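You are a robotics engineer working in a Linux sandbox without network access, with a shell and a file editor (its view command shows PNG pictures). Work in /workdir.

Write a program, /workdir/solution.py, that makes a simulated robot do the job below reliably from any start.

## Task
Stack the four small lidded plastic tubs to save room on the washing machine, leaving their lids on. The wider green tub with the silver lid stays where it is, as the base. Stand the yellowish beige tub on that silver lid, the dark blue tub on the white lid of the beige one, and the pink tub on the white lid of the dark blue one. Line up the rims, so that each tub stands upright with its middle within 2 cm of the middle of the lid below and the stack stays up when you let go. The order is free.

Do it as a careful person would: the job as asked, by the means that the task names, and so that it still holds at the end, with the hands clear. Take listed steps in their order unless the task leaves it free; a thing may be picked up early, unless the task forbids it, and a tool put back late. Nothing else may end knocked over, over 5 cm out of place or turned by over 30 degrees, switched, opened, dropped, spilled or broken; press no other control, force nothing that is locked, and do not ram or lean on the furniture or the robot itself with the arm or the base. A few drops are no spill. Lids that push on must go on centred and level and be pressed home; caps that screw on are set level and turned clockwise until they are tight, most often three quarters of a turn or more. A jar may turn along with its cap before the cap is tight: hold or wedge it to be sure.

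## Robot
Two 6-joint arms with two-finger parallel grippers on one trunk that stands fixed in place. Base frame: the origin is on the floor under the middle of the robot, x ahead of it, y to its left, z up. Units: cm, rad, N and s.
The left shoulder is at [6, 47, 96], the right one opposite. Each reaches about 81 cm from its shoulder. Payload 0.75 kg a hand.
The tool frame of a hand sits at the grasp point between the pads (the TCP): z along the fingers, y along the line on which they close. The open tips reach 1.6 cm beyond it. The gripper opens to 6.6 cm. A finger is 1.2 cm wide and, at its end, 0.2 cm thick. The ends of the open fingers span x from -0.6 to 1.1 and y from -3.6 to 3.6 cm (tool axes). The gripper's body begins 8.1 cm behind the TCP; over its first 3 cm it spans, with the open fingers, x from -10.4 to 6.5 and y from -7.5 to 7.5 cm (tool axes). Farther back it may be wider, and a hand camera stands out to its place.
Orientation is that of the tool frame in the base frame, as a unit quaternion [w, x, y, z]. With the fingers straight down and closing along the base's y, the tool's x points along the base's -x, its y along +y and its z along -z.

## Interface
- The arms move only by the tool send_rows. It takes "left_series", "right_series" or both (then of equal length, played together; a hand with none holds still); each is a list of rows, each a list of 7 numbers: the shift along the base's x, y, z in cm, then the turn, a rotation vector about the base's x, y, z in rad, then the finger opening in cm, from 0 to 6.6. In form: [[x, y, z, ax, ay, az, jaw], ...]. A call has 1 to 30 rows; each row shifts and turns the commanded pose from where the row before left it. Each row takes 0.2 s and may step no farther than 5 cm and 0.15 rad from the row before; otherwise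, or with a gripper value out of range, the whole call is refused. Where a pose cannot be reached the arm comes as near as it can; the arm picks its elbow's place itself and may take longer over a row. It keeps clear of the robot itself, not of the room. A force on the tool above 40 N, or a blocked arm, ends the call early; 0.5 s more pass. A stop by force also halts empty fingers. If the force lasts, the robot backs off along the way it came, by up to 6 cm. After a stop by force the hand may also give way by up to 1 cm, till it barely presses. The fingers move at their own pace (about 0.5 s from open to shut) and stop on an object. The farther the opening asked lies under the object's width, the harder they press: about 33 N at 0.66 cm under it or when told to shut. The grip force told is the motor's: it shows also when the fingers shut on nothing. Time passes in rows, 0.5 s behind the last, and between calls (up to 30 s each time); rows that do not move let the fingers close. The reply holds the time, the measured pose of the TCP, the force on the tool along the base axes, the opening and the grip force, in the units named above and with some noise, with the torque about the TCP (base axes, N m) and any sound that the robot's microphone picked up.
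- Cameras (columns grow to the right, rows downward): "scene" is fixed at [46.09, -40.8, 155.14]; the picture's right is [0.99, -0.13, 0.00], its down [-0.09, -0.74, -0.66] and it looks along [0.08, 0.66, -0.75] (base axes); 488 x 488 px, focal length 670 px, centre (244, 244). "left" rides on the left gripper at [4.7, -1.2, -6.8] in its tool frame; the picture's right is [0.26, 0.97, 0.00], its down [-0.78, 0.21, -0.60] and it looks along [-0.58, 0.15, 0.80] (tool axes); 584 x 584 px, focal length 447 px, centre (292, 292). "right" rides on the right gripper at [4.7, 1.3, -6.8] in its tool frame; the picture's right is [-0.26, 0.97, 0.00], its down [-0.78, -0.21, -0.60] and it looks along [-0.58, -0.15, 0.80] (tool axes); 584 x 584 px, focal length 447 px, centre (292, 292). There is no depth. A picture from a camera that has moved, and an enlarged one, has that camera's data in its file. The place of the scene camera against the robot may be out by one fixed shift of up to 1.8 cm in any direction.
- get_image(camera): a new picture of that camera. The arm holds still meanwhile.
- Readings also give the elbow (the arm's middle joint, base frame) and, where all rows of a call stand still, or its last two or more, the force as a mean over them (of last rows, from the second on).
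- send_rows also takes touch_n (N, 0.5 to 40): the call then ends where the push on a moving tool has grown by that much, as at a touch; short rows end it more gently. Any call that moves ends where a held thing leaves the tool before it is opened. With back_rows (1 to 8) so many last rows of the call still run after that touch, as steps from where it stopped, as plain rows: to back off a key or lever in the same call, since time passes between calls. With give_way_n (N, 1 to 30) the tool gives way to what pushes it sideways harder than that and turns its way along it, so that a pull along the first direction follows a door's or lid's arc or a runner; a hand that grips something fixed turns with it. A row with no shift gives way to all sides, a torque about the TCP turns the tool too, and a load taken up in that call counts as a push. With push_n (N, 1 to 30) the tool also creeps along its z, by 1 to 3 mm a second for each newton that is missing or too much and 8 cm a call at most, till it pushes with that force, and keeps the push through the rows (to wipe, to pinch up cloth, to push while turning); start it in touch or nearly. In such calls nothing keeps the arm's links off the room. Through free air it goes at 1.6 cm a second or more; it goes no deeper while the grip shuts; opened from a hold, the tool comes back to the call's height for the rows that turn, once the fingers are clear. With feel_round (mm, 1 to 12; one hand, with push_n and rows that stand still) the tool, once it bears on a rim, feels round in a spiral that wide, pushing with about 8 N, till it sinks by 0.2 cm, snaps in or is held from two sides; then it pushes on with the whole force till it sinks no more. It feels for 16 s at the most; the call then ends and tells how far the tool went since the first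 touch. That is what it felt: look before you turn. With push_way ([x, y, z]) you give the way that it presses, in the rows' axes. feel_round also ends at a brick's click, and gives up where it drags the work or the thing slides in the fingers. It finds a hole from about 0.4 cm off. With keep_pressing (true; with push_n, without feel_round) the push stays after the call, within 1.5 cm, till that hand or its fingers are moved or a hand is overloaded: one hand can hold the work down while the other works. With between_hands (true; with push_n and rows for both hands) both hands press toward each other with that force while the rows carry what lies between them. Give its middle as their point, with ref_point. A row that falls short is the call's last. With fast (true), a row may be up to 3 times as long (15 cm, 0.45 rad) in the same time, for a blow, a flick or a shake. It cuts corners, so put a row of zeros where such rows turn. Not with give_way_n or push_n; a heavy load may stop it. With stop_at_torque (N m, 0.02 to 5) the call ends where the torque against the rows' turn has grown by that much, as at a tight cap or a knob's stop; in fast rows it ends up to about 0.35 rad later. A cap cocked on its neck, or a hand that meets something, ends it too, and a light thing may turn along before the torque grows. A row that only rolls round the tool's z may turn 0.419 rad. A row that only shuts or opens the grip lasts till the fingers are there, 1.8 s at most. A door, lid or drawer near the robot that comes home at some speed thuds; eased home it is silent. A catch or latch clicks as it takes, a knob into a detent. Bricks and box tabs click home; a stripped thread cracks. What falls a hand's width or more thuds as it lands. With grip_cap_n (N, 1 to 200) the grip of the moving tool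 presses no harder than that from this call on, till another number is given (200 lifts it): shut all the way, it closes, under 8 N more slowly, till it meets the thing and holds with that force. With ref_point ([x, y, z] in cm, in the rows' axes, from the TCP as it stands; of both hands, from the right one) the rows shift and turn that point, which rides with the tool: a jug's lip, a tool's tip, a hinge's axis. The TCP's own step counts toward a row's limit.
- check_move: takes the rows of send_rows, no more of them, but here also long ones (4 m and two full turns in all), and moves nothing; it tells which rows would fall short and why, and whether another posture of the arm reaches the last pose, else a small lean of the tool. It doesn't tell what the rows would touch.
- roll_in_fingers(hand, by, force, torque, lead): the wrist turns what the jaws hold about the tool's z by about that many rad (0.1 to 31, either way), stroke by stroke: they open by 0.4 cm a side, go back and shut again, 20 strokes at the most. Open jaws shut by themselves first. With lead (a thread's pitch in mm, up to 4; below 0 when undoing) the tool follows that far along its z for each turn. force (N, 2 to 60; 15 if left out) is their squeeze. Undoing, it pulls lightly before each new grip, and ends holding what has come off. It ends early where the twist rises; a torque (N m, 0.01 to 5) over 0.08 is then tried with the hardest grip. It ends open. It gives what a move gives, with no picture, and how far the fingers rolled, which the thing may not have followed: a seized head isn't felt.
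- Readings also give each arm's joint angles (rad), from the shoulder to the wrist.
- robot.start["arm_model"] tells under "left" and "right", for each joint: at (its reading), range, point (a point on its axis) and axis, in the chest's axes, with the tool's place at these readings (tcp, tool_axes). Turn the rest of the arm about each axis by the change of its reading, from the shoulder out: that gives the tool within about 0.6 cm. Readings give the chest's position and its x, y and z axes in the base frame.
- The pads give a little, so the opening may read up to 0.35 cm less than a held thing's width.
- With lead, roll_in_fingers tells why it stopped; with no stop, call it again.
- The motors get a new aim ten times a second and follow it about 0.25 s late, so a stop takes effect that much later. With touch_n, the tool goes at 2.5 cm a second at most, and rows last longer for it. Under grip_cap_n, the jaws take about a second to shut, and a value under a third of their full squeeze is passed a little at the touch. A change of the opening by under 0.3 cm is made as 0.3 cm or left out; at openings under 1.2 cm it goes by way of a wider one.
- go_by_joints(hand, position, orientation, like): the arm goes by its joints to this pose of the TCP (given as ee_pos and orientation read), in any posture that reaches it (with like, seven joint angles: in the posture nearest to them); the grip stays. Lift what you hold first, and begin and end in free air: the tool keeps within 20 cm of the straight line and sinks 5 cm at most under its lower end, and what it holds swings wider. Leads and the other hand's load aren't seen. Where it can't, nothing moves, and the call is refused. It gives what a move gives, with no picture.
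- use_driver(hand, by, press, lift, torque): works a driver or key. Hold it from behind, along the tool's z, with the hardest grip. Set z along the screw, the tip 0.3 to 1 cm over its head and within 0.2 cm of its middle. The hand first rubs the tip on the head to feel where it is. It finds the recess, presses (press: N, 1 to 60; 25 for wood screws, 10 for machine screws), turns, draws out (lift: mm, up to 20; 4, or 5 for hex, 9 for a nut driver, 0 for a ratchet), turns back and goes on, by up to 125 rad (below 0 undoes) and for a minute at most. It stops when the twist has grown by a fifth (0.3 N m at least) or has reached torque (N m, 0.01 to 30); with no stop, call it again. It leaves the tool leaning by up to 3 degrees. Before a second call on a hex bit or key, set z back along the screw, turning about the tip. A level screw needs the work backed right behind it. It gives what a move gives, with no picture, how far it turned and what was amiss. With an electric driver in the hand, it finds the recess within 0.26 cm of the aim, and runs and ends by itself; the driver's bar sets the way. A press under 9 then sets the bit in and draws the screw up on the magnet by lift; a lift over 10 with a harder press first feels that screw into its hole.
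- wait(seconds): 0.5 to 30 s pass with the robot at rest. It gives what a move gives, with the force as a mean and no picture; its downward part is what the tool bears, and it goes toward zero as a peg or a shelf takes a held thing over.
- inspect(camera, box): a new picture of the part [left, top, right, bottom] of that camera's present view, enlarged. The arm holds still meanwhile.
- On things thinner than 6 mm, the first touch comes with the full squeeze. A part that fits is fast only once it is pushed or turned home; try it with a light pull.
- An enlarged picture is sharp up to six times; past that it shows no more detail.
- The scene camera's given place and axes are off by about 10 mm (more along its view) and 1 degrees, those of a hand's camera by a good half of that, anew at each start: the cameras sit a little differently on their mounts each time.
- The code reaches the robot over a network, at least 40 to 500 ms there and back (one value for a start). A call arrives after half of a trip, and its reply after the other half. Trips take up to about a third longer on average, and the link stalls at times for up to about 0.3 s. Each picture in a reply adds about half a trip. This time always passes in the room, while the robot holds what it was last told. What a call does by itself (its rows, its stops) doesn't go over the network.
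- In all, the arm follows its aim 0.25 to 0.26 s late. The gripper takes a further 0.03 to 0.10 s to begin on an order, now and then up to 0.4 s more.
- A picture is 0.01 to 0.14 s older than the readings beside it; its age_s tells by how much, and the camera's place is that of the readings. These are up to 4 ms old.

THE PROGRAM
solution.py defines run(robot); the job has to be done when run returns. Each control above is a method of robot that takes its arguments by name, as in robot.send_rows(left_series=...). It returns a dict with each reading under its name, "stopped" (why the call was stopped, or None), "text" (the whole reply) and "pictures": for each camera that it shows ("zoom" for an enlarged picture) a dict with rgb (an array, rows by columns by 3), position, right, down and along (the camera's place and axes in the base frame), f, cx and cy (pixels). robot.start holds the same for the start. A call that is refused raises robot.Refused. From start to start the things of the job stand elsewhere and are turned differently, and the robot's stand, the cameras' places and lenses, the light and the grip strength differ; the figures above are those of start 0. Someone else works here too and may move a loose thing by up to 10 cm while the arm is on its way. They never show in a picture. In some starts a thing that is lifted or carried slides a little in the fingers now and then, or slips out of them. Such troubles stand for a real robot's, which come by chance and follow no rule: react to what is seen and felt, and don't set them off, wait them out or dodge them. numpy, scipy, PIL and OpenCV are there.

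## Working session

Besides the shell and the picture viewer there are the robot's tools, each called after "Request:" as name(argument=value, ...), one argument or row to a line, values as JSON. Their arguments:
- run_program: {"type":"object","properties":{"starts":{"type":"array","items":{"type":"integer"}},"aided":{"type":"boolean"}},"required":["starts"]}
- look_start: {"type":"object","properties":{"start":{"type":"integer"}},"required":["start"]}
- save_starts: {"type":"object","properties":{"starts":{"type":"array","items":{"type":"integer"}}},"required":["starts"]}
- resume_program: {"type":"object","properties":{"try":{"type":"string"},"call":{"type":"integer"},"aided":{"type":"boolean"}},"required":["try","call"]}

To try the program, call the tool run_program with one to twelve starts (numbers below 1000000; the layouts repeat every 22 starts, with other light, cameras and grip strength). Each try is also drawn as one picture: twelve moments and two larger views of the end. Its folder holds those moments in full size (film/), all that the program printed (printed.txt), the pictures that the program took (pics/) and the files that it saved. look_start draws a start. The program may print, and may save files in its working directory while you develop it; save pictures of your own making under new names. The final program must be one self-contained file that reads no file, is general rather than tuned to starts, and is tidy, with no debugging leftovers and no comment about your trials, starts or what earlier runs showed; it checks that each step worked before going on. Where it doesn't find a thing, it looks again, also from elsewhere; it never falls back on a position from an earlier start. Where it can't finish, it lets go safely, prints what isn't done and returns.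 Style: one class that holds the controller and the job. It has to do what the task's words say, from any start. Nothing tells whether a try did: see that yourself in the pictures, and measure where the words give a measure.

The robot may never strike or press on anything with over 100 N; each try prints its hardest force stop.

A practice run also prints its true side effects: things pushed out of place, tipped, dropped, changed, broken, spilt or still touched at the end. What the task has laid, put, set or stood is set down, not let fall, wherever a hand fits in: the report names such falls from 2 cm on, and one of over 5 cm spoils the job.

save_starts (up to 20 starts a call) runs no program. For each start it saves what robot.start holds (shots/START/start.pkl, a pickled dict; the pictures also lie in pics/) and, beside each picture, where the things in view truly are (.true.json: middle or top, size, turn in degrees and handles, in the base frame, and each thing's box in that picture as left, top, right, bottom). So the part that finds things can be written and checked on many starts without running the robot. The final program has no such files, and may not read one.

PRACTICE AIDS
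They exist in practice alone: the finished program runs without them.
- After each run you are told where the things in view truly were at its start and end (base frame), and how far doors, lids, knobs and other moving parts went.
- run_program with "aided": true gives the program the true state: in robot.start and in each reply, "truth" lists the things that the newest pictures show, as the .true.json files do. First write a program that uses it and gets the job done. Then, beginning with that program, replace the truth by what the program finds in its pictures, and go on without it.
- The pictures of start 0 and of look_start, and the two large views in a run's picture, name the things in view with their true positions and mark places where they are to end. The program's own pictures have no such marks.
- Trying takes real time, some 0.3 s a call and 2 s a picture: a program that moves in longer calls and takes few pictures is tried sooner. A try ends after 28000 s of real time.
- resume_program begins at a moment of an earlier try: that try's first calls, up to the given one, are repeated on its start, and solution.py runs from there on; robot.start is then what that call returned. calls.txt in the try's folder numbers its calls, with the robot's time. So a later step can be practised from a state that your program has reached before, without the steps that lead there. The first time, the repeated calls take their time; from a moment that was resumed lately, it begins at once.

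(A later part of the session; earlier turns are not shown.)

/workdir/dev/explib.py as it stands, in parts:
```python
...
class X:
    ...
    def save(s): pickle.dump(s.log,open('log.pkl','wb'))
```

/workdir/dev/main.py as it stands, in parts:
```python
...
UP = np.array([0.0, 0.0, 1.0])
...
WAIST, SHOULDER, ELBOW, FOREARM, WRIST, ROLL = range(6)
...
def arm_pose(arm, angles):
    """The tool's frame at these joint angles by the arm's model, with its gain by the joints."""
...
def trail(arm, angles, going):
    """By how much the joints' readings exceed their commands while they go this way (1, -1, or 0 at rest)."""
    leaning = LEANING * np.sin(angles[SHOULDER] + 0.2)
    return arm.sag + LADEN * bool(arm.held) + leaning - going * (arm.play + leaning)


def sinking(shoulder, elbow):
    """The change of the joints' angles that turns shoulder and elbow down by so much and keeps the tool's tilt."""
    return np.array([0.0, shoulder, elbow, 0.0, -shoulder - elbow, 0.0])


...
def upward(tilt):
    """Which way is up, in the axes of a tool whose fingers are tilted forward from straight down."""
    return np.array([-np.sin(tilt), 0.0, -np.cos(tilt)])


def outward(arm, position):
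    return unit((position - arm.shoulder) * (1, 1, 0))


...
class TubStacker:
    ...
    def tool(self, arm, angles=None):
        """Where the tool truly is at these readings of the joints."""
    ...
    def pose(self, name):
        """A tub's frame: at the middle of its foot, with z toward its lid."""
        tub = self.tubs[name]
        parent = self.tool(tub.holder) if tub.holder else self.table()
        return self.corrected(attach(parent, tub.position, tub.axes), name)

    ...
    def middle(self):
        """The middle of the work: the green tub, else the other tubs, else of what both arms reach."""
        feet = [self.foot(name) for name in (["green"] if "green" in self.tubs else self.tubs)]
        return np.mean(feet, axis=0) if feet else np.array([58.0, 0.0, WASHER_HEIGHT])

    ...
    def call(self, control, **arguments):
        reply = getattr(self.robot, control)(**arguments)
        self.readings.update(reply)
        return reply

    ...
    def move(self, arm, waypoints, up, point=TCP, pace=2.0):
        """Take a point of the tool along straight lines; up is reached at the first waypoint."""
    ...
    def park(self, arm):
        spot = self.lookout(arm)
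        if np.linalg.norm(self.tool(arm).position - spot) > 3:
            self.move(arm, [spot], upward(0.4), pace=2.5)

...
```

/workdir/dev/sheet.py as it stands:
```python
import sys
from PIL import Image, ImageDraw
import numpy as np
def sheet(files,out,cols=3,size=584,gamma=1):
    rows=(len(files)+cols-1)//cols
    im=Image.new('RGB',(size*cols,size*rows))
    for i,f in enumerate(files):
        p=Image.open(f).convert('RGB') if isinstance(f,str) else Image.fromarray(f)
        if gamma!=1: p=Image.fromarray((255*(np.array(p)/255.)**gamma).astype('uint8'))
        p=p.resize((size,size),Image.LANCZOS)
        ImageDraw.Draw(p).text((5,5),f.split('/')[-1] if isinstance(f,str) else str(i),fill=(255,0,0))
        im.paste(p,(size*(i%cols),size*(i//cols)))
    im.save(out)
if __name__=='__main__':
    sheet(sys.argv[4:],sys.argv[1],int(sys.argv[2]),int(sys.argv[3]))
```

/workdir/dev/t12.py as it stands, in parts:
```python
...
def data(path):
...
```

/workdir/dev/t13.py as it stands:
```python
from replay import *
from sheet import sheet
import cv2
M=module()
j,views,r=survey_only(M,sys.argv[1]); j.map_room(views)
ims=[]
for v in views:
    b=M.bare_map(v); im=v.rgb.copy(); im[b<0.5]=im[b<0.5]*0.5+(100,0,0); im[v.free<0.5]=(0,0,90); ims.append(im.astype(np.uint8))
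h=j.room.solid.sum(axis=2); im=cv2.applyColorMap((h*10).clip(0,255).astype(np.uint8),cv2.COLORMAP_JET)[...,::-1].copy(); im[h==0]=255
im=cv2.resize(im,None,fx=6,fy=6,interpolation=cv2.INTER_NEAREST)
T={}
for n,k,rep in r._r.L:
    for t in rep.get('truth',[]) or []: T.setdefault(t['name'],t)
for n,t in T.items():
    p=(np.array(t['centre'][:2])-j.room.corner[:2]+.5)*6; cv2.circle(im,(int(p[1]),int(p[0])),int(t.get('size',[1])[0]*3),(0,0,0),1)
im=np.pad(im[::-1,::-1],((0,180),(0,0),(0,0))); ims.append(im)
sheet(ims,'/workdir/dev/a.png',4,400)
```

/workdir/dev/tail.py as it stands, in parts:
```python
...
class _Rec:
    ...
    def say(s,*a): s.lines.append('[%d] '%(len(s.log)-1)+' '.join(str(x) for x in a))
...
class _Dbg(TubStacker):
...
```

Request:
run_program(
  starts=[0,6,10,14,7,29,18,11],
  aided=true,
)

```text
start 0: the program ran to its end; ended at 141 s after 53 calls; force stops 0; side effects: none; picture: runs/008_start0/film.png
truly, at the start (base frame, cm): body butter jar middle [62.3, -10.0, 87.5], turned 90.0 degrees; clay mask lid middle [64.3, 3.0, 89.8], turned 90.0 degrees; night cream jar middle [62.3, 16.0, 87.0], turned 90.0 degrees; body butter lid middle [62.3, -10.0, 90.8], turned 90.0 degrees; sugar scrub jar middle [52.3, -2.0, 87.0], turned 90.0 degrees; night cream lid middle [62.3, 16.0, 89.8], turned 90.0 degrees; dosing cup middle [51.9, -23.0, 88.5], turned 90.0 degrees; sugar scrub lid middle [52.3, -2.0, 89.8], turned 90.0 degrees; washing machine program dial middle [36.2, -4.5, 77.6], turned to -0.0 degrees (shut 0.0, open 315.0); washing machine power button middle [37.0, -20.0, 76.0], slid to -0.0 (shut 0.0, open 0.2); washing machine start button middle [37.0, -30.5, 76.0], slid to -0.0 (shut 0.0, open 0.2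); washing machine soap drawer middle [45.3, 13.6, 77.0], slid to 0.0 (shut 0.0, open 20.0); tumble dryer start button middle [35.0, 32.5, 76.0], slid to -0.0 (shut 0.0, open 0.2); tumble dryer power button middle [35.0, 43.0, 76.0], slid to -0.0 (shut 0.0, open 0.2); clay mask jar middle [64.3, 3.0, 87.0], turned 90.0 degrees; jug of liquid wash middle [71.9, -23.0, 91.5], turned -90.0 degrees
truly, at the end (base frame, cm): body butter jar middle [62.3, -10.0, 87.5], turned 90.0 degrees; clay mask lid middle [64.3, 3.0, 89.8], turned 90.0 degrees; night cream jar middle [62.3, 16.0, 87.0], turned 90.0 degrees; body butter lid middle [62.3, -10.0, 90.8], turned 90.0 degrees; sugar scrub jar middle [52.3, -2.0, 87.0], turned 90.0 degrees; night cream lid middle [62.3, 16.0, 89.8], turned 90.0 degrees; dosing cup middle [51.9, -23.0, 88.5], turned 90.0 degrees; sugar scrub lid middle [52.3, -2.0, 89.8], turned 90.0 degrees; washing machine soap drawer middle [45.3, 13.6, 77.0], slid to 0.0 (shut 0.0, open 20.0); washing machine program dial middle [36.2, -4.5, 77.6], turned to -0.0 degrees (shut 0.0, open 315.0); jug of liquid wash middle [71.9, -23.0, 91.5], turned -90.0 degrees; clay mask jar middle [64.3, 3.0, 87.0], turned 90.0 degrees; glass cleaner spray trigger middle [80.6, 20.7, 107.5], turned to -0.0 degrees (shut 0.0, open 20.0); glass cleaner spray middle [80.6, 17.0, 98.5], turned -90.0 degrees; limescale remover spray trigger middle [80.6, 4.7, 107.5], turned to -0.0 degrees (shut 0.0, open 20.0)
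truly, parts that move: washing machine program dial turns from 0 (shut) to 315 (open) degrees: -0 at the start, -0 to -0 on the way, -0 at the end; washing machine power button slides from 0 (shut) to 2 (open) mm: -0 at the start, -0 to -0 on the way, -0 at the end; washing machine start button slides from 0 (shut) to 2 (open) mm: -0 at the start, -0 to -0 on the way, -0 at the end; washing machine soap drawer slides from 0 (shut) to 200 (open) mm: 0 at the start, 0 to 0 on the way, 0 at the end; tumble dryer start button slides from 0 (shut) to 2 (open) mm: -0 at the start, -0 to -0 on the way, -0 at the end; tumble dryer power button slides from 0 (shut) to 2 (open) mm: -0 at the start, -0 to -0 on the way, -0 at the end; tumble dryer program dial turns from 0 (shut) to 315 (open) degrees: -0 at the start, -0 to -0 on the way, -0 at the end; glass cleaner spray trigger turns from 0 (shut) to 20 (open) degrees: -0 at the start, -0 to -0 on the way, -0 at the end

start 6: the program ran to its end; ended at 157 s after 56 calls; force stops 0; side effects: none; picture: runs/008_start6/film.png
truly, at the start (base frame, cm): body butter jar middle [63.5, -20.0, 87.5], turned 90.0 degrees; clay mask lid middle [65.5, -7.0, 89.8], turned 90.0 degrees; night cream jar middle [63.5, 6.0, 87.0], turned 90.0 degrees; body butter lid middle [63.5, -20.0, 90.8], turned 90.0 degrees; sugar scrub jar middle [53.5, -12.0, 87.0], turned 90.0 degrees; night cream lid middle [63.5, 6.0, 89.8], turned 90.0 degrees; washing machine soap drawer middle [45.3, 3.6, 77.0], slid to 0.0 (shut 0.0, open 20.0); sugar scrub lid middle [53.5, -12.0, 89.8], turned 90.0 degrees; tumble dryer start button middle [35.0, 22.5, 76.0], slid to -0.0 (shut 0.0, open 0.2); washing machine program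 dial middle [36.2, -14.5, 77.6], turned to -0.0 degrees (shut 0.0, open 315.0); tumble dryer power button middle [35.0, 33.0, 76.0], slid to -0.0 (shut 0.0, open 0.2); clay mask jar middle [65.5, -7.0, 87.0], turned 90.0 degrees
truly, at the end (base frame, cm): body butter jar middle [63.5, -20.0, 87.5], turned 90.0 degrees; clay mask lid middle [65.5, -7.0, 89.8], turned 90.0 degrees; night cream jar middle [63.5, 6.0, 87.0], turned 90.0 degrees; body butter lid middle [63.5, -20.0, 90.8], turned 90.0 degrees; sugar scrub jar middle [53.5, -12.0, 87.0], turned 90.0 degrees; night cream lid middle [63.5, 6.0, 89.8], turned 90.0 degrees; sugar scrub lid middle [53.5, -12.0, 89.8], turned 90.0 degrees; dosing cup middle [53.1, -33.0, 88.5], turned 90.0 degrees; washing machine program dial middle [36.2, -14.5, 77.6], turned to -0.0 degrees (shut 0.0, open 315.0); washing machine soap drawer middle [45.3, 3.6, 77.0], slid to 0.0 (shut 0.0, open 20.0); clay mask jar middle [65.5, -7.0, 87.0], turned 90.0 degrees; jug of liquid wash middle [73.1, -33.0, 91.5], turned -90.0 degrees; glass cleaner spray trigger middle [80.6, 10.7, 107.5], turned to -0.0 degrees (shut 0.0, open 20.0); limescale remover spray trigger middle [80.6, -5.3, 107.5], turned to -0.0 degrees (shut 0.0, open 20.0); glass cleaner spray middle [80.6, 7.0, 98.5], turned -90.0 degrees; hand-wash bowl middle [74.6, 35.0, 90.1], turned 90.0 degrees
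truly, parts that move: washing machine soap drawer slides from 0 (shut) to 200 (open) mm: 0 at the start, 0 to 0 on the way, 0 at the end; tumble dryer start button slides from 0 (shut) to 2 (open) mm: -0 at the start, -0 to -0 on the way, -0 at the end; washing machine program dial turns from 0 (shut) to 315 (open) degrees: -0 at the start, -0 to -0 on the way, -0 at the end; tumble dryer power button slides from 0 (shut) to 2 (open) mm: -0 at the start, -0 to -0 on the way, -0 at the end; glass cleaner spray trigger turns from 0 (shut) to 20 (open) degrees: -0 at the start, -0 to -0 on the way, -0 at the end; washing machine power button slides from 0 (shut) to 2 (open) mm: -0 at the start, -0 to -0 on the way, -0 at the end; washing machine start button slides from 0 (shut) to 2 (open) mm: -0 at the start, -0 to -0 on the way, -0 at the end; limescale remover spray trigger turns from 0 (shut) to 20 (open) degrees: -0 at the start, -0 to -0 on the way, -0 at the end

start 10: the program ran to its end; ended at 167 s after 57 calls; force stops 0; side effects: none; picture: runs/008_start10/film.png
truly, at the start (base frame, cm): body butter jar middle [55.3, -10.0, 87.5], turned 90.0 degrees; clay mask lid middle [57.3, 3.0, 89.8], turned 90.0 degrees; night cream jar middle [55.3, 16.0, 87.0], turned 90.0 degrees; body butter lid middle [55.3, -10.0, 90.8], turned 90.0 degrees; sugar scrub jar middle [45.3, -2.0, 87.0], turned 90.0 degrees; night cream lid middle [55.3, 16.0, 89.8], turned 90.0 degrees; dosing cup middle [44.9, -23.0, 88.5], turned 90.0 degrees; sugar scrub lid middle [45.3, -2.0, 89.8], turned 90.0 degrees; washing machine power button middle [42.0, -20.0, 76.0], slid to -0.0 (shut 0.0, open 0.2); washing machine program dial middle [41.2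, -4.5, 77.6], turned to -0.0 degrees (shut 0.0, open 315.0); tumble dryer start button middle [40.0, 32.5, 76.0], slid to -0.0 (shut 0.0, open 0.2); washing machine soap drawer middle [50.3, 13.6, 77.0], slid to 0.0 (shut 0.0, open 20.0); clay mask jar middle [57.3, 3.0, 87.0], turned 90.0 degrees; washing machine start button middle [42.0, -30.5, 76.0], slid to -0.0 (shut 0.0, open 0.2); tumble dryer power button middle [40.0, 43.0, 76.0], slid to -0.0 (shut 0.0, open 0.2); jug of liquid wash middle [64.9, -23.0, 91.5], turned -90.0 degrees
truly, at the end (base frame, cm): body butter jar middle [55.3, -10.0, 87.5], turned 90.0 degrees; clay mask lid middle [57.3, 3.0, 89.8], turned 90.0 degrees; night cream jar middle [55.3, 16.0, 87.0], turned 90.0 degrees; body butter lid middle [55.3, -10.0, 90.8], turned 90.0 degrees; sugar scrub jar middle [45.3, -2.0, 87.0], turned 90.0 degrees; night cream lid middle [55.3, 16.0, 89.8], turned 90.0 degrees; dosing cup middle [44.9, -23.0, 88.5], turned 90.0 degrees; sugar scrub lid middle [45.3, -2.0, 89.8], turned 90.0 degrees; jug of liquid wash middle [64.9, -23.0, 91.5], turned -90.0 degrees; washing machine program dial middle [41.2, -4.5, 77.6], turned to -0.0 degrees (shut 0.0, open 315.0); clay mask jar middle [57.3, 3.0, 87.0], turned 90.0 degrees; washing machine soap drawer middle [50.3, 13.6, 77.0], slid to 0.0 (shut 0.0, open 20.0)
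truly, parts that move: washing machine power button slides from 0 (shut) to 2 (open) mm: -0 at the start, -0 to -0 on the way, -0 at the end; washing machine program dial turns from 0 (shut) to 315 (open) degrees: -0 at the start, -0 to -0 on the way, -0 at the end; tumble dryer start button slides from 0 (shut) to 2 (open) mm: -0 at the start, -0 to -0 on the way, -0 at the end; washing machine soap drawer slides from 0 (shut) to 200 (open) mm: 0 at the start, 0 to 0 on the way, 0 at the end; washing machine start button slides from 0 (shut) to 2 (open) mm: -0 at the start, -0 to -0 on the way, -0 at the end; tumble dryer power button slides from 0 (shut) to 2 (open) mm: -0 at the start, -0 to -0 on the way, -0 at the end; limescale remover spray trigger turns from 0 (shut) to 20 (open) degrees: -0 at the start, -0 to -0 on the way, -0 at the end; glass cleaner spray trigger turns from 0 (shut) to 20 (open) degrees: -0 at the start, -0 to -0 on the way, -0 at the end

start 14: the program ran to its end; ended at 166 s after 57 calls; force stops 0; side effects: none; picture: runs/008_start14/film.png
truly, at the start (base frame, cm): body butter jar middle [50.1, -10.0, 87.5], turned 90.0 degrees; clay mask lid middle [52.1, 3.0, 89.8], turned 90.0 degrees; night cream jar middle [50.1, 16.0, 87.0], turned 90.0 degrees; body butter lid middle [50.1, -10.0, 90.8], turned 90.0 degrees; sugar scrub jar middle [40.1, -2.0, 87.0], turned 90.0 degrees; night cream lid middle [50.1, 16.0, 89.8], turned 90.0 degrees; sugar scrub lid middle [40.1, -2.0, 89.8], turned 90.0 degrees; clay mask jar middle [52.1, 3.0, 87.0], turned 90.0 degrees; washing machine soap drawer middle [45.3, 13.6, 77.0], slid to 0.0 (shut 0.0, open 20.0); tumble dryer start button middle [35.0, 32.5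, 76.0], slid to -0.0 (shut 0.0, open 0.2); washing machine program dial middle [36.2, -4.5, 77.6], turned to -0.0 degrees (shut 0.0, open 315.0); tap spout middle [76.5, -70.0, 113.0], turned to 0.0 degrees (shut 0.0, open 60.0); dosing cup middle [39.7, -23.0, 88.5], turned 90.0 degrees
truly, at the end (base frame, cm): body butter jar middle [50.1, -10.0, 87.5], turned 90.0 degrees; clay mask lid middle [52.1, 3.0, 89.8], turned 90.0 degrees; night cream jar middle [50.1, 16.0, 87.0], turned 90.0 degrees; body butter lid middle [50.1, -10.0, 90.8], turned 90.0 degrees; sugar scrub jar middle [40.1, -2.0, 87.0], turned 90.0 degrees; night cream lid middle [50.1, 16.0, 89.8], turned 90.0 degrees; dosing cup middle [39.7, -23.0, 88.5], turned 90.0 degrees; sugar scrub lid middle [40.1, -2.0, 89.8], turned 90.0 degrees; jug of liquid wash middle [59.7, -23.0, 91.5], turned -90.0 degrees; washing machine power button middle [37.0, -20.0, 76.0], slid to -0.0 (shut 0.0, open 0.2); washing machine program dial middle [36.2, -4.5, 77.6], turned to -0.0 degrees (shut 0.0, open 315.0); clay mask jar middle [52.1, 3.0, 87.0], turned 90.0 degrees; washing machine soap drawer middle [45.3, 13.6, 77.0], slid to 0.0 (shut 0.0, open 20.0)
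truly, parts that move: washing machine soap drawer slides from 0 (shut) to 200 (open) mm: 0 at the start, 0 to 0 on the way, 0 at the end; tumble dryer start button slides from 0 (shut) to 2 (open) mm: -0 at the start, -0 to -0 on the way, -0 at the end; washing machine program dial turns from 0 (shut) to 315 (open) degrees: -0 at the start, -0 to -0 on the way, -0 at the end; tap spout turns from 0 (shut) to 60 (open) degrees: 0 at the start, 0 to 0 on the way, 0 at the end; tumble dryer power button slides from 0 (shut) to 2 (open) mm: -0 at the start, -0 to -0 on the way, -0 at the end; washing machine power button slides from 0 (shut) to 2 (open) mm: -0 at the start, -0 to -0 on the way, -0 at the end; washing machine start button slides from 0 (shut) to 2 (open) mm: -0 at the start, -0 to -0 on the way, -0 at the end; limescale remover spray trigger turns from 0 (shut) to 20 (open) degrees: -0 at the start, -0 to -0 on the way, -0 at the end

start 7: the program ran to its end; ended at 153 s after 57 calls; force stops 0; side effects: none; picture: runs/008_start7/film.png
truly, at the start (base frame, cm): body butter jar middle [61.1, 0.0, 87.5], turned 90.0 degrees; clay mask lid middle [63.1, 13.0, 89.8], turned 90.0 degrees; night cream jar middle [61.1, 26.0, 87.0], turned 90.0 degrees; body butter lid middle [61.1, 0.0, 90.8], turned 90.0 degrees; sugar scrub jar middle [51.1, 8.0, 87.0], turned 90.0 degrees; night cream lid middle [61.1, 26.0, 89.8], turned 90.0 degrees; dosing cup middle [50.7, -13.0, 88.5], turned 90.0 degrees; sugar scrub lid middle [51.1, 8.0, 89.8], turned 90.0 degrees; washing machine power button middle [37.0, -10.0, 76.0], slid to -0.0 (shut 0.0, open 0.2); washing machine program dial middle [36.2, 5.5, 77.6], turned to -0.0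 degrees (shut 0.0, open 315.0); washing machine start button middle [37.0, -20.5, 76.0], slid to -0.0 (shut 0.0, open 0.2); washing machine soap drawer middle [45.3, 23.6, 77.0], slid to 0.0 (shut 0.0, open 20.0); clay mask jar middle [63.1, 13.0, 87.0], turned 90.0 degrees; tumble dryer start button middle [35.0, 42.5, 76.0], slid to -0.0 (shut 0.0, open 0.2)
truly, at the end (base frame, cm): body butter jar middle [61.1, 0.0, 87.5], turned 90.0 degrees; clay mask lid middle [63.1, 13.0, 89.8], turned 90.0 degrees; night cream jar middle [61.1, 26.0, 87.0], turned 90.0 degrees; body butter lid middle [61.1, 0.0, 90.8], turned 90.0 degrees; sugar scrub jar middle [51.1, 8.0, 87.0], turned 90.0 degrees; night cream lid middle [61.1, 26.0, 89.8], turned 90.0 degrees; dosing cup middle [50.7, -13.0, 88.5], turned 90.0 degrees; sugar scrub lid middle [51.1, 8.0, 89.8], turned 90.0 degrees; washing machine soap drawer middle [45.3, 23.6, 77.0], slid to 0.0 (shut 0.0, open 20.0); tumble dryer start button middle [35.0, 42.5, 76.0], slid to -0.0 (shut 0.0, open 0.2); washing machine program dial middle [36.2, 5.5, 77.6], turned to -0.0 degrees (shut 0.0, open 315.0); clay mask jar middle [63.1, 13.0, 87.0], turned 90.0 degrees; jug of liquid wash middle [70.7, -13.0, 91.5], turned -90.0 degrees; glass cleaner spray trigger middle [80.6, 30.7, 107.5], turned to -0.0 degrees (shut 0.0, open 20.0)
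truly, parts that move: washing machine power button slides from 0 (shut) to 2 (open) mm: -0 at the start, -0 to -0 on the way, -0 at the end; washing machine program dial turns from 0 (shut) to 315 (open) degrees: -0 at the start, -0 to -0 on the way, -0 at the end; washing machine start button slides from 0 (shut) to 2 (open) mm: -0 at the start, -0 to -0 on the way, -0 at the end; washing machine soap drawer slides from 0 (shut) to 200 (open) mm: 0 at the start, 0 to 0 on the way, 0 at the end; tumble dryer start button slides from 0 (shut) to 2 (open) mm: -0 at the start, -0 to -0 on the way, -0 at the end; tumble dryer program dial turns from 0 (shut) to 315 (open) degrees: -0 at the start, -0 to -0 on the way, -0 at the end; tumble dryer power button slides from 0 (shut) to 2 (open) mm: -0 at the start, -0 to -0 on the way, -0 at the end; glass cleaner spray trigger turns from 0 (shut) to 20 (open) degrees: -0 at the start, -0 to -0 on the way, -0 at the end

start 29: the program ran to its end; ended at 174 s after 57 calls; force stops 0; side effects: none; picture: runs/008_start29/film.png
truly, at the start (base frame, cm): body butter jar middle [61.1, 0.0, 87.5], turned 90.0 degrees; clay mask lid middle [63.1, 13.0, 89.8], turned 90.0 degrees; night cream jar middle [61.1, 26.0, 87.0], turned 90.0 degrees; body butter lid middle [61.1, 0.0, 90.8], turned 90.0 degrees; sugar scrub jar middle [51.1, 8.0, 87.0], turned 90.0 degrees; night cream lid middle [61.1, 26.0, 89.8], turned 90.0 degrees; sugar scrub lid middle [51.1, 8.0, 89.8], turned 90.0 degrees; washing machine program dial middle [36.2, 5.5, 77.6], turned to -0.0 degrees (shut 0.0, open 315.0); washing machine soap drawer middle [45.3, 23.6, 77.0], slid to 0.0 (shut 0.0, open 20.0); tumble dryer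 start button middle [35.0, 42.5, 76.0], slid to -0.0 (shut 0.0, open 0.2)
truly, at the end (base frame, cm): body butter jar middle [61.1, 0.0, 87.5], turned 90.0 degrees; clay mask lid middle [63.1, 13.0, 89.8], turned 90.0 degrees; night cream jar middle [61.1, 26.0, 87.0], turned 90.0 degrees; body butter lid middle [61.1, 0.0, 90.8], turned 90.0 degrees; sugar scrub jar middle [51.1, 8.0, 87.0], turned 90.0 degrees; night cream lid middle [61.1, 26.0, 89.8], turned 90.0 degrees; dosing cup middle [50.7, -13.0, 88.5], turned 90.0 degrees; sugar scrub lid middle [51.1, 8.0, 89.8], turned 90.0 degrees; washing machine soap drawer middle [45.3, 23.6, 77.0], slid to 0.0 (shut 0.0, open 20.0); washing machine program dial middle [36.2, 5.5, 77.6], turned to -0.0 degrees (shut 0.0, open 315.0); clay mask jar middle [63.1, 13.0, 87.0], turned 90.0 degrees; jug of liquid wash middle [70.7, -13.0, 91.5], turned -90.0 degrees; glass cleaner spray trigger middle [80.6, 30.7, 107.5], turned to -0.0 degrees (shut 0.0, open 20.0)
truly, parts that move: washing machine program dial turns from 0 (shut) to 315 (open) degrees: -0 at the start, -0 to -0 on the way, -0 at the end; washing machine soap drawer slides from 0 (shut) to 200 (open) mm: 0 at the start, 0 to 0 on the way, 0 at the end; tumble dryer start button slides from 0 (shut) to 2 (open) mm: -0 at the start, -0 to -0 on the way, -0 at the end; tumble dryer power button slides from 0 (shut) to 2 (open) mm: -0 at the start, -0 to -0 on the way, -0 at the end; glass cleaner spray trigger turns from 0 (shut) to 20 (open) degrees: -0 at the start, -0 to -0 on the way, -0 at the end; washing machine start button slides from 0 (shut) to 2 (open) mm: -0 at the start, -0 to -0 on the way, -0 at the end; washing machine power button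 slides from 0 (shut) to 2 (open) mm: -0 at the start, -0 to -0 on the way, -0 at the end; limescale remover spray trigger turns from 0 (shut) to 20 (open) degrees: -0 at the start, -0 to -0 on the way, -0 at the end

start 18: the program ran to its end; ended at 160 s after 55 calls; force stops 0; side effects: none; picture: runs/008_start18/film.png
truly, at the start (base frame, cm): body butter jar middle [62.9, -10.0, 87.5], turned 90.0 degrees; clay mask lid middle [64.9, 3.0, 89.8], turned 90.0 degrees; night cream jar middle [62.9, 16.0, 87.0], turned 90.0 degrees; body butter lid middle [62.9, -10.0, 90.8], turned 90.0 degrees; sugar scrub jar middle [52.9, -2.0, 87.0], turned 90.0 degrees; night cream lid middle [62.9, 16.0, 89.8], turned 90.0 degrees; sugar scrub lid middle [52.9, -2.0, 89.8], turned 90.0 degrees; washing machine program dial middle [36.2, -4.5, 77.6], turned to -0.0 degrees (shut 0.0, open 315.0); washing machine soap drawer middle [45.3, 13.6, 77.0], slid to 0.0 (shut 0.0, open 20.0); tumble dryer start button middle [35.0, 32.5, 76.0], slid to -0.0 (shut 0.0, open 0.2); tap spout middle [76.5, -70.0, 113.0], turned to 0.0 degrees (shut 0.0, open 60.0); clay mask jar middle [64.9, 3.0, 87.0], turned 90.0 degrees
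truly, at the end (base frame, cm): body butter jar middle [62.9, -10.0, 87.5], turned 90.0 degrees; clay mask lid middle [64.9, 3.0, 89.8], turned 90.0 degrees; night cream jar middle [62.9, 16.0, 87.0], turned 90.0 degrees; body butter lid middle [62.9, -10.0, 90.8], turned 90.0 degrees; sugar scrub jar middle [52.9, -2.0, 87.0], turned 90.0 degrees; night cream lid middle [62.9, 16.0, 89.8], turned 90.0 degrees; dosing cup middle [52.5, -23.0, 88.5], turned 90.0 degrees; sugar scrub lid middle [52.9, -2.0, 89.8], turned 90.0 degrees; jug of liquid wash middle [72.5, -23.0, 91.5], turned -90.0 degrees; clay mask jar middle [64.9, 3.0, 87.0], turned 90.0 degrees; glass cleaner spray trigger middle [80.6, 20.7, 107.5], turned to -0.0 degrees (shut 0.0, open 20.0); glass cleaner spray middle [80.6, 17.0, 98.5], turned -90.0 degrees; limescale remover spray trigger middle [80.6, 4.7, 107.5], turned to -0.0 degrees (shut 0.0, open 20.0)
truly, parts that move: washing machine program dial turns from 0 (shut) to 315 (open) degrees: -0 at the start, -0 to -0 on the way, -0 at the end; washing machine soap drawer slides from 0 (shut) to 200 (open) mm: 0 at the start, 0 to 0 on the way, 0 at the end; tumble dryer start button slides from 0 (shut) to 2 (open) mm: -0 at the start, -0 to -0 on the way, -0 at the end; tap spout turns from 0 (shut) to 60 (open) degrees: 0 at the start, 0 to 0 on the way, 0 at the end; tumble dryer power button slides from 0 (shut) to 2 (open) mm: -0 at the start, -0 to -0 on the way, -0 at the end; glass cleaner spray trigger turns from 0 (shut) to 20 (open) degrees: -0 at the start, -0 to -0 on the way, -0 at the end; limescale remover spray trigger turns from 0 (shut) to 20 (open) degrees: -0 at the start, -0 to -0 on the way, -0 at the end; washing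 machine power button slides from 0 (shut) to 2 (open) mm: -0 at the start, -0 to -0 on the way, -0 at the end

start 11: the program ran to its end; ended at 147 s after 56 calls; force stops 0; side effects: none; picture: runs/008_start11/film.png
truly, at the start (base frame, cm): body butter jar middle [60.1, -20.0, 87.5], turned 90.0 degrees; clay mask lid middle [62.1, -7.0, 89.8], turned 90.0 degrees; night cream jar middle [60.1, 6.0, 87.0], turned 90.0 degrees; body butter lid middle [60.1, -20.0, 90.8], turned 90.0 degrees; sugar scrub jar middle [50.1, -12.0, 87.0], turned 90.0 degrees; night cream lid middle [60.1, 6.0, 89.8], turned 90.0 degrees; sugar scrub lid middle [50.1, -12.0, 89.8], turned 90.0 degrees; washing machine soap drawer middle [45.3, 3.6, 77.0], slid to 0.0 (shut 0.0, open 20.0); tumble dryer start button middle [35.0, 22.5, 76.0], slid to -0.0 (shut 0.0, open 0.2); dosing cup middle [49.7, -33.0, 88.5], turned 90.0 degrees; washing machine program dial middle [36.2, -14.5, 77.6], turned to -0.0 degrees (shut 0.0, open 315.0); tumble dryer power button middle [35.0, 33.0, 76.0], slid to -0.0 (shut 0.0, open 0.2); washing machine power button middle [37.0, -30.0, 76.0], slid to -0.0 (shut 0.0, open 0.2); clay mask jar middle [62.1, -7.0, 87.0], turned 90.0 degrees; washing machine start button middle [37.0, -40.5, 76.0], slid to -0.0 (shut 0.0, open 0.2)
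truly, at the end (base frame, cm): body butter jar middle [60.1, -20.0, 87.5], turned 90.0 degrees; clay mask lid middle [62.1, -7.0, 89.8], turned 90.0 degrees; night cream jar middle [60.1, 6.0, 87.0], turned 90.0 degrees; body butter lid middle [60.1, -20.0, 90.8], turned 90.0 degrees; sugar scrub jar middle [50.1, -12.0, 87.0], turned 90.0 degrees; night cream lid middle [60.1, 6.0, 89.8], turned 90.0 degrees; dosing cup middle [49.7, -33.0, 88.5], turned 90.0 degrees; sugar scrub lid middle [50.1, -12.0, 89.8], turned 90.0 degrees; tumble dryer start button middle [35.0, 22.5, 76.0], slid to -0.0 (shut 0.0, open 0.2); washing machine soap drawer middle [45.3, 3.6, 77.0], slid to 0.0 (shut 0.0, open 20.0); clay mask jar middle [62.1, -7.0, 87.0], turned 90.0 degrees; jug of liquid wash middle [69.7, -33.0, 91.5], turned -90.0 degrees; glass cleaner spray trigger middle [80.6, 10.7, 107.5], turned to -0.0 degrees (shut 0.0, open 20.0)
truly, parts that move: washing machine soap drawer slides from 0 (shut) to 200 (open) mm: 0 at the start, 0 to 0 on the way, 0 at the end; tumble dryer start button slides from 0 (shut) to 2 (open) mm: -0 at the start, -0 to -0 on the way, -0 at the end; washing machine program dial turns from 0 (shut) to 315 (open) degrees: -0 at the start, -0 to -0 on the way, -0 at the end; tumble dryer power button slides from 0 (shut) to 2 (open) mm: -0 at the start, -0 to -0 on the way, -0 at the end; washing machine power button slides from 0 (shut) to 2 (open) mm: -0 at the start, -0 to -0 on the way, -0 at the end; washing machine start button slides from 0 (shut) to 2 (open) mm: -0 at the start, -0 to -0 on the way, -0 at the end; glass cleaner spray trigger turns from 0 (shut) to 20 (open) degrees: -0 at the start, -0 to -0 on the way, -0 at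 the end; limescale remover spray trigger turns from 0 (shut) to 20 (open) degrees: -0 at the start, -0 to -0 on the way, -0 at the end
```

```bash
cd /workdir; grep -h "SETBACK\|Traceback\|STOP" runs/008_*/trace.txt | cut -c1-150; grep -v "look \|hold \|mount" runs/008_start0/trace.txt | sed -n '11,24p;41,42p' | cut -c1-170; python - <<'E'
import re,glob,numpy as np
for f in sorted(glob.glob('/workdir/runs/008_*/trace.txt')):
    last={}
    for l in open(f):
        for n,e in re.findall(r'(green|beige|blue|pink)\[[^\]]*\] e(\[[^\]]*\])',l): last[n]=eval(e)
    print(f.split('/')[-2],last)
E
cd dev; python t13.py ../runs/008_start0/log.pkl && python -c "
from PIL import Image
im=Image.open('a.png'); im.resize((im.width*3//4,im.height*3//4)).save('a.png')"
```

```text
[33] SETBACK the left arm is held up on its way
[22] move left t 43.3 [58.0, 9.3, 106.0] err(rad,lat,z) [-0.24, -0.22, -0.13] lean [0.4, -0.1] q [0.64, 0.42, 1.29, 0.02, 0.38, 0.02] F [-16.1, 11.8, -3.9] w 6.61
[23] move left t 47.9 [63.8, 5.1, 106.0] err(rad,lat,z) [0.05, 0.16, -0.73] lean [0.6, -0.3] q [0.64, 0.75, 0.73, 0.0, 0.61, 0.04] F [-24.2, 17.8, -6.1] w 6.61
[24] move left t 49.9 [64.0, 4.9, 105.0] err(rad,lat,z) [0.12, -0.19, 0.7] lean [-0.6, 0.3] q [0.64, 0.76, 0.72, 0.01, 0.59, 0.03] F [5.2, -5.1, 7.5] w 6.61
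[25] move left t 52.2 [63.7, 5.2, 105.0] err(rad,lat,z) [0.02, 0.11, -0.41] lean [-0.0, 0.1] q [0.63, 0.73, 0.8, 0.01, 0.55, 0.03] F [5.9, -5.0, 6.5] w 6.61
[26] joint left t 53.8 [63.9, 5.1, 103.3] err [-0.12, 0.0, 0.26] q [0.63, 0.74, 0.83, 0.01, 0.52, 0.02] F [4.0, -3.7, 7.2] w 6.61
[27] joint left t 54.8 [63.9, 5.1, 103.3] err [-0.07, 0.01, 0.34] q [0.63, 0.74, 0.83, 0.01, 0.52, 0.02] F [1.8, -2.3, 6.1] w 6.61
[28] joint left t 58.0 [60.0, 8.6, 107.3] err [0.06, 0.27, -0.41] q [0.63, 0.62, 0.81, 0.0, 0.87, 0.03] F [-8.0, 5.4, -2.4] w 6.61
[29] move left t 64.0 [40.2, 22.2, 108.6] err(rad,lat,z) [-0.21, 0.05, 0.47] lean [-0.8, 0.4] q [0.65, -0.06, 1.59, -0.0, 1.16, 0.12] F [13.7, -10.0, 6.0] w 6.61
[30] move left t 68.4 [58.0, 9.3, 106.0] err(rad,lat,z) [0.15, 0.05, -0.15] lean [0.7, -0.3] q [0.64, 0.43, 1.26, 0.0, 0.4, 0.04] F [-16.6, 11.5, -4.1] w 6.61
[31] move left t 75.0 [65.0, 4.2, 106.0] err(rad,lat,z) [-0.07, 0.24, 0.2] lean [-0.4, 0.4] q [0.64, 0.84, 0.54, 0.0, 0.69, 0.04] F [4.8, -3.3, 6.6] w 6.61
[32] move left t 77.0 [65.2, 4.1, 105.0] err(rad,lat,z) [0.06, -0.11, -0.31] lean [0.2, -0.3] q [0.64, 0.87, 0.54, 0.01, 0.68, 0.03] F [-24.4, 17.8, -6.1] w 6.61
[33] move left t 79.7 [64.8, 4.3, 105.0] err(rad,lat,z) [0.32, -0.08, -2.37] lean [1.5, -1.2] q [0.64, 0.87, 0.6, 0.0, 0.66, 0.03] F [26.9, -21.1, 6.3] w 6.61
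[33] SETBACK the left arm is held up on its way
[35] move left t 88.5 [40.2, 22.2, 108.6] err(rad,lat,z) [0.3, 0.1, 0.26] lean [-0.3, 0.0] q [0.65, -0.04, 1.57, 0.0, 1.17, 0.11] F [13.3, -10.4, 5.7] w 6.61
[53] lag left [[-0.38, 1.02, 0.53, 0.0, -0.2, -0.63], [0.03, 0.48, 0.2, 0.0, 0.2, 0.04]] joints [-0.0, 0.2, 0.5, -3.3, 2.0, 1.6]
[53] lag right [[0.09, 1.28, 0.31, 0.0, -0.26, 0.33], [0.09, 0.56, 0.57, 0.0, 0.2, 0.11]] joints [-0.6, 0.4, -0.2, 5.0, -1.8, -2.2]
008_start0 {'beige': [0.1, 1.4, -0.4], 'blue': [-0.4, 1.5, -0.3], 'green': [0.1, 1.6, -0.4], 'pink': [-0.1, 1.4, -0.4]}
008_start10 {'beige': [0.0, 0.2, 0.0], 'blue': [0.0, 0.2, 0.0], 'green': [0.1, 0.2, -0.0], 'pink': [0.0, 0.3, 0.0]}
008_start11 {'beige': [0.1, 0.0, 0.0], 'blue': [0.1, 0.2, 0.0], 'green': [0.1, 0.1, 0.0], 'pink': [0.0, 0.1, 0.0]}
008_start14 {'beige': [-0.1, -0.0, -0.3], 'blue': [-0.1, -0.3, -0.1], 'green': [-0.2, -0.4, -0.2], 'pink': [-0.3, -0.0, -0.2]}
008_start18 {'beige': [0.1, 0.1, -0.2], 'blue': [0.2, 0.3, -0.1], 'green': [0.1, 0.2, -0.3], 'pink': [0.1, 0.1, -0.2]}
008_start29 {'beige': [-0.2, -0.1, -0.1], 'blue': [-0.1, -0.1, -0.1], 'green': [-0.1, -0.1, -0.2], 'pink': [-0.1, -0.1, -0.1]}
008_start6 {'beige': [0.6, 1.0, -0.1], 'blue': [0.3, 1.3, -0.1], 'green': [0.5, 1.1, -0.1], 'pink': [0.5, 0.8, -0.1]}
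008_start7 {'beige': [-0.0, -0.1, -0.2], 'blue': [-0.0, 0.1, -0.2], 'green': [0.0, -0.0, -0.2], 'pink': [-0.0, -0.0, -0.2]}
```

```bash
cd /workdir/dev; cat > t14.py <<'E'
from t12 import *
D=data(sys.argv[1])
for d in D:
    if d.q[2]<1.0 or len(sys.argv)>2:
        ts=d.tau[1]-d.tau[4]; te=d.tau[2]-d.tau[4]
        print(d.i,d.s[0],'rows',d.rows,'q',d.q[[1,2]],'e',np.degrees(d.e[[1,2,4]]),'ce',d.ce[[0,2]],'pitch %.2f'%d.cr[1],'fk',d.fk[[0,2]],'tau %.1f %.1f'%(ts,te))
E
python t14.py ../runs/008_start0/log.pkl
```

```text
23 l rows 20 q [0.75 0.73] e [0.62 0.48 0.53] ce [ 0.   -1.31] pitch 1.57 fk [-0.03 -0.03] tau -2.8 1.0
24 l rows 7 q [0.76 0.72] e [ 0.74 -0.67  0.89] ce [ 0.11 -0.66] pitch 1.00 fk [-0.03  0.02] tau -2.6 -2.0
25 l rows 9 q [0.73 0.8 ] e [0.62 0.13 0.04] ce [ 0.11 -0.83] pitch 0.69 fk [-0.03 -0.07] tau -2.0 -1.9
26 l rows 5 q [0.74 0.83] e [ 0.16  0.53 -0.02] ce [-0.04 -0.54] pitch 0.60 fk [-0.02 -0.1 ] tau -2.9 -2.2
27 l rows 2 q [0.74 0.83] e [ 0.39 -0.1   0.5 ] ce [ 0.03 -0.51] pitch 0.71 fk [-0.04 -0.05] tau -2.8 -1.8
28 l rows 13 q [0.62 0.81] e [ 0.96  0.13 -0.03] ce [ 0.2  -1.22] pitch 1.12 fk [0.   0.01] tau -1.2 0.3
31 l rows 30 q [0.84 0.54] e [-0.3   1.59 -0.42] ce [-0.07 -0.72] pitch 0.73 fk [-0.03 -0.08] tau -2.5 -1.6
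32 l rows 7 q [0.87 0.54] e [ 0.12  1.24 -0.21] ce [-0.01 -1.06] pitch 1.17 fk [-0.03 -0.05] tau -2.5 0.3
33 l rows 11 q [0.87 0.59] e [2.34 0.53 0.17] ce [ 0.32 -3.5 ] pitch 3.12 fk [-0.01  0.01] tau 2.7 -0.8
37 r rows 20 q [0.76 0.71] e [ 1.57 -1.24  1.17] ce [ 0.23 -1.26] pitch 1.49 fk [-0.02 -0.02] tau -2.9 0.9
38 r rows 8 q [0.73 0.76] e [ 0.8 -0.9  1. ] ce [ 0.08 -0.5 ] pitch 0.88 fk [ 0.01 -0.04] tau -2.5 -1.9
39 r rows 8 q [0.72 0.79] e [ 0.8  -1.01  0.94] ce [ 0.11 -0.48] pitch 0.73 fk [0.01 0.04] tau -2.4 -2.0
40 r rows 5 q [0.74 0.83] e [ 0.57 -0.15  0.25] ce [ 0.06 -0.78] pitch 0.75 fk [-0.    0.12] tau -3.1 -1.9
41 r rows 2 q [0.74 0.84] e [ 0.8  -0.49  0.59] ce [ 0.09 -0.62] pitch 0.84 fk [-0.01 -0.14] tau -2.5 -1.9
42 r rows 13 q [0.61 0.84] e [ 0.63 -0.09 -0.17] ce [ 0.17 -0.67] pitch 0.48 fk [0.01 0.06] tau -1.8 -1.4
45 r rows 30 q [0.86 0.51] e [ 0.44 -0.06  0.64] ce [-0.02 -0.77] pitch 1.07 fk [-0.02  0.07] tau -2.8 -1.8
46 r rows 1 q [0.87 0.51] e [ 0.79 -0.17  0.64] ce [ 0.02 -0.96] pitch 1.18 fk [ 0.01 -0.08] tau -2.1 -0.7
47 r rows 8 q [0.85 0.55] e [0.5  0.1  0.22] ce [ 0.04 -0.73] pitch 0.74 fk [-0.01 -0.04] tau -2.7 -1.8
48 r rows 9 q [0.83 0.62] e [ 0.72  0.18 -0.18] ce [ 0.14 -0.96] pitch 0.64 fk [-0.01 -0.05] tau -2.0 -0.6
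49 r rows 5 q [0.85 0.62] e [ 0.95 -0.85  0.56] ce [ 0.16 -0.75] pitch 0.79 fk [-0.02  0.06] tau -2.6 -1.6
50 r rows 2 q [0.85 0.61] e [ 0.89 -0.22  0.39] ce [ 0.08 -1.1 ] pitch 1.10 fk [-0.01  0.03] tau -2.2 0.4
51 r rows 13 q [0.73 0.57] e [ 1.29 -1.3   0.45] ce [ 0.32 -0.66] pitch 0.48 fk [-0.01  0.01] tau -0.8 -0.4
```

```bash
cd /workdir/dev; cat > exp2.py <<'E'

def _exp(s):
    global in_arches
    plain=in_arches
    def tail(k):
        def f(path):
            end=sinking(*k); p=plain(path[:-1]+[path[-1]-end]); return p+[path[-1]]
        return f
    def joints(arm,path,pace=0,free=True):
        aim,going=s.angles(arm),arm.going
        for angles in path:
            change=np.where(np.abs(angles-aim)>0.0007,angles-aim,0); going=np.where(change,np.sign(change),going); aim=aim+change
            c=aim-trail(arm,aim,going); c[FOREARM]=0; pose=arm_pose(arm,c); x,y,z,w=Rotation.from_matrix(pose.axes).as_quat()
            r=s.call("go_by_joints",hand=arm.side,position=pose.position.tolist(),orientation=[w,x,y,z],like=np.insert(c,2,0).tolist())
        arm.command,arm.going=c,going
    arm=s.arms['left']
    s.move(arm,[s.tool(arm).position*(1,1,0)+112*UP],UP@s.tool(arm).axes); s.park(arm)
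    o=outward(arm,s.middle()); base=arm.shoulder*(1,1,0)+106*UP; tilt=np.radians(58)
    def at(e):
        d=60.58*np.cos((e-0.197)/2); h=10+19.97*np.cos(tilt)
        return base+o*(np.sqrt(d*d-h*h)+19.97*np.sin(tilt))
    s.move(arm,[at(1.3)],upward(tilt)); s.move(arm,[at(0.6)],upward(tilt))
    q0=s.angles(arm); sag=arm.sag.copy()
    for label,arch,pace,go in (('now',plain,1.0,s.follow),('slow',plain,0.35,s.follow),('tail',tail((0.03,0.015)),1.0,s.follow),('tailslow',tail((0.03,0.015)),0.5,s.follow),('joints',plain,0,joints)):
        out=[]; t=s.readings['t']
        for de in (0.08,0.0,-0.06,0.06,0.15,0.0,0.02,-0.04):
            q=q0+sinking(-de/2,de)
            try: go(arm,arch([s.angles(arm),q]),pace,False)
            except Exception as x: out.append('STOP'); continue
            d=s.tool(arm).position-s.tool(arm,q).position; F=np.array(s.readings['left_force'])
            out.append('%.1f/%.1f/%.0f'%(d@o,d[2],F@o))
        s.robot.say('RES',label,'%.0fs'%(s.readings['t']-t),*out)
_Dbg.run=_exp
E
cat main.py tail.py exp2.py > ../solution.py
```

```text
(no output)
```

Request:
run_program(
  starts=[0,14],
  aided=true,
)

```text
start 0: the program ran to its end; ended at 186 s after 73 calls; force stops 0; side effects: none; picture: runs/009_start0/film.png
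truly, at the start (base frame, cm): body butter jar middle [62.3, -10.0, 87.5], turned 90.0 degrees; clay mask lid middle [64.3, 3.0, 89.8], turned 90.0 degrees; night cream jar middle [62.3, 16.0, 87.0], turned 90.0 degrees; body butter lid middle [62.3, -10.0, 90.8], turned 90.0 degrees; sugar scrub jar middle [52.3, -2.0, 87.0], turned 90.0 degrees; night cream lid middle [62.3, 16.0, 89.8], turned 90.0 degrees; dosing cup middle [51.9, -23.0, 88.5], turned 90.0 degrees; sugar scrub lid middle [52.3, -2.0, 89.8], turned 90.0 degrees; washing machine program dial middle [36.2, -4.5, 77.6], turned to -0.0 degrees (shut 0.0, open 315.0); washing machine power button middle [37.0, -20.0, 76.0], slid to -0.0 (shut 0.0, open 0.2); washing machine start button middle [37.0, -30.5, 76.0], slid to -0.0 (shut 0.0, open 0.2); washing machine soap drawer middle [45.3, 13.6, 77.0], slid to 0.0 (shut 0.0, open 20.0); tumble dryer start button middle [35.0, 32.5, 76.0], slid to -0.0 (shut 0.0, open 0.2); tumble dryer power button middle [35.0, 43.0, 76.0], slid to -0.0 (shut 0.0, open 0.2); clay mask jar middle [64.3, 3.0, 87.0], turned 90.0 degrees; jug of liquid wash middle [71.9, -23.0, 91.5], turned -90.0 degrees
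truly, at the end (base frame, cm): body butter jar middle [62.3, -10.0, 87.5], turned 90.0 degrees; clay mask lid middle [64.3, 3.0, 89.8], turned 90.0 degrees; night cream jar middle [62.3, 16.0, 87.0], turned 90.0 degrees; body butter lid middle [62.3, -10.0, 90.8], turned 90.0 degrees; sugar scrub jar middle [52.3, -2.0, 87.0], turned 90.0 degrees; night cream lid middle [62.3, 16.0, 89.8], turned 90.0 degrees; sugar scrub lid middle [52.3, -2.0, 89.8], turned 90.0 degrees; clay mask jar middle [64.3, 3.0, 87.0], turned 90.0 degrees; limescale remover spray middle [80.6, 1.0, 98.5], turned -90.0 degrees; jug of liquid wash middle [71.9, -23.0, 91.5], turned -90.0 degrees; dosing cup middle [51.9, -23.0, 88.5], turned 90.0 degrees; glass cleaner spray middle [80.6, 17.0, 98.5], turned -90.0 degrees; washing machine program dial middle [36.2, -4.5, 77.6], turned to -0.0 degrees (shut 0.0, open 315.0); washing machine power button middle [37.0, -20.0, 76.0], slid to -0.0 (shut 0.0, open 0.2); glass cleaner spray trigger middle [80.6, 20.7, 107.5], turned to -0.0 degrees (shut 0.0, open 20.0); washing machine start button middle [37.0, -30.5, 76.0], slid to -0.0 (shut 0.0, open 0.2)
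truly, parts that move: washing machine program dial turns from 0 (shut) to 315 (open) degrees: -0 at the start, -0 to -0 on the way, -0 at the end; washing machine power button slides from 0 (shut) to 2 (open) mm: -0 at the start, -0 to -0 on the way, -0 at the end; washing machine start button slides from 0 (shut) to 2 (open) mm: -0 at the start, -0 to -0 on the way, -0 at the end; washing machine soap drawer slides from 0 (shut) to 200 (open) mm: 0 at the start, 0 to 0 on the way, 0 at the end; tumble dryer start button slides from 0 (shut) to 2 (open) mm: -0 at the start, -0 to -0 on the way, -0 at the end; tumble dryer power button slides from 0 (shut) to 2 (open) mm: -0 at the start, -0 to -0 on the way, -0 at the end; glass cleaner spray trigger turns from 0 (shut) to 20 (open) degrees: -0 at the start, -0 to -0 on the way, -0 at the end

start 14: the program ran to its end; ended at 194 s after 72 calls; force stops 0; side effects: none; picture: runs/009_start14/film.png
truly, at the start (base frame, cm): body butter jar middle [50.1, -10.0, 87.5], turned 90.0 degrees; clay mask lid middle [52.1, 3.0, 89.8], turned 90.0 degrees; night cream jar middle [50.1, 16.0, 87.0], turned 90.0 degrees; body butter lid middle [50.1, -10.0, 90.8], turned 90.0 degrees; sugar scrub jar middle [40.1, -2.0, 87.0], turned 90.0 degrees; night cream lid middle [50.1, 16.0, 89.8], turned 90.0 degrees; sugar scrub lid middle [40.1, -2.0, 89.8], turned 90.0 degrees; clay mask jar middle [52.1, 3.0, 87.0], turned 90.0 degrees; washing machine soap drawer middle [45.3, 13.6, 77.0], slid to 0.0 (shut 0.0, open 20.0); tumble dryer start button middle [35.0, 32.5, 76.0], slid to -0.0 (shut 0.0, open 0.2); washing machine program dial middle [36.2, -4.5, 77.6], turned to -0.0 degrees (shut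 0.0, open 315.0); tap spout middle [76.5, -70.0, 113.0], turned to 0.0 degrees (shut 0.0, open 60.0); dosing cup middle [39.7, -23.0, 88.5], turned 90.0 degrees
truly, at the end (base frame, cm): body butter jar middle [50.1, -10.0, 87.5], turned 90.0 degrees; clay mask lid middle [52.1, 3.0, 89.8], turned 90.0 degrees; night cream jar middle [50.1, 16.0, 87.0], turned 90.0 degrees; body butter lid middle [50.1, -10.0, 90.8], turned 90.0 degrees; sugar scrub jar middle [40.1, -2.0, 87.0], turned 90.0 degrees; night cream lid middle [50.1, 16.0, 89.8], turned 90.0 degrees; clay mask jar middle [52.1, 3.0, 87.0], turned 90.0 degrees; limescale remover spray middle [80.6, 1.0, 98.5], turned -90.0 degrees; sugar scrub lid middle [40.1, -2.0, 89.8], turned 90.0 degrees; jug of liquid wash middle [59.7, -23.0, 91.5], turned -90.0 degrees; glass cleaner spray middle [80.6, 17.0, 98.5], turned -90.0 degrees; dosing cup middle [39.7, -23.0, 88.5], turned 90.0 degrees; washing machine soap drawer middle [45.3, 13.6, 77.0], slid to 0.0 (shut 0.0, open 20.0); washing machine program dial middle [36.2, -4.5, 77.6], turned to -0.0 degrees (shut 0.0, open 315.0); washing machine cord middle [91.6, 7.4, 88.7]; tap spout middle [76.5, -70.0, 113.0], turned to 0.0 degrees (shut 0.0, open 60.0)
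truly, parts that move: washing machine soap drawer slides from 0 (shut) to 200 (open) mm: 0 at the start, 0 to 0 on the way, 0 at the end; tumble dryer start button slides from 0 (shut) to 2 (open) mm: -0 at the start, -0 to -0 on the way, -0 at the end; washing machine program dial turns from 0 (shut) to 315 (open) degrees: -0 at the start, -0 to -0 on the way, -0 at the end; tap spout turns from 0 (shut) to 60 (open) degrees: 0 at the start, 0 to 0 on the way, 0 at the end
```

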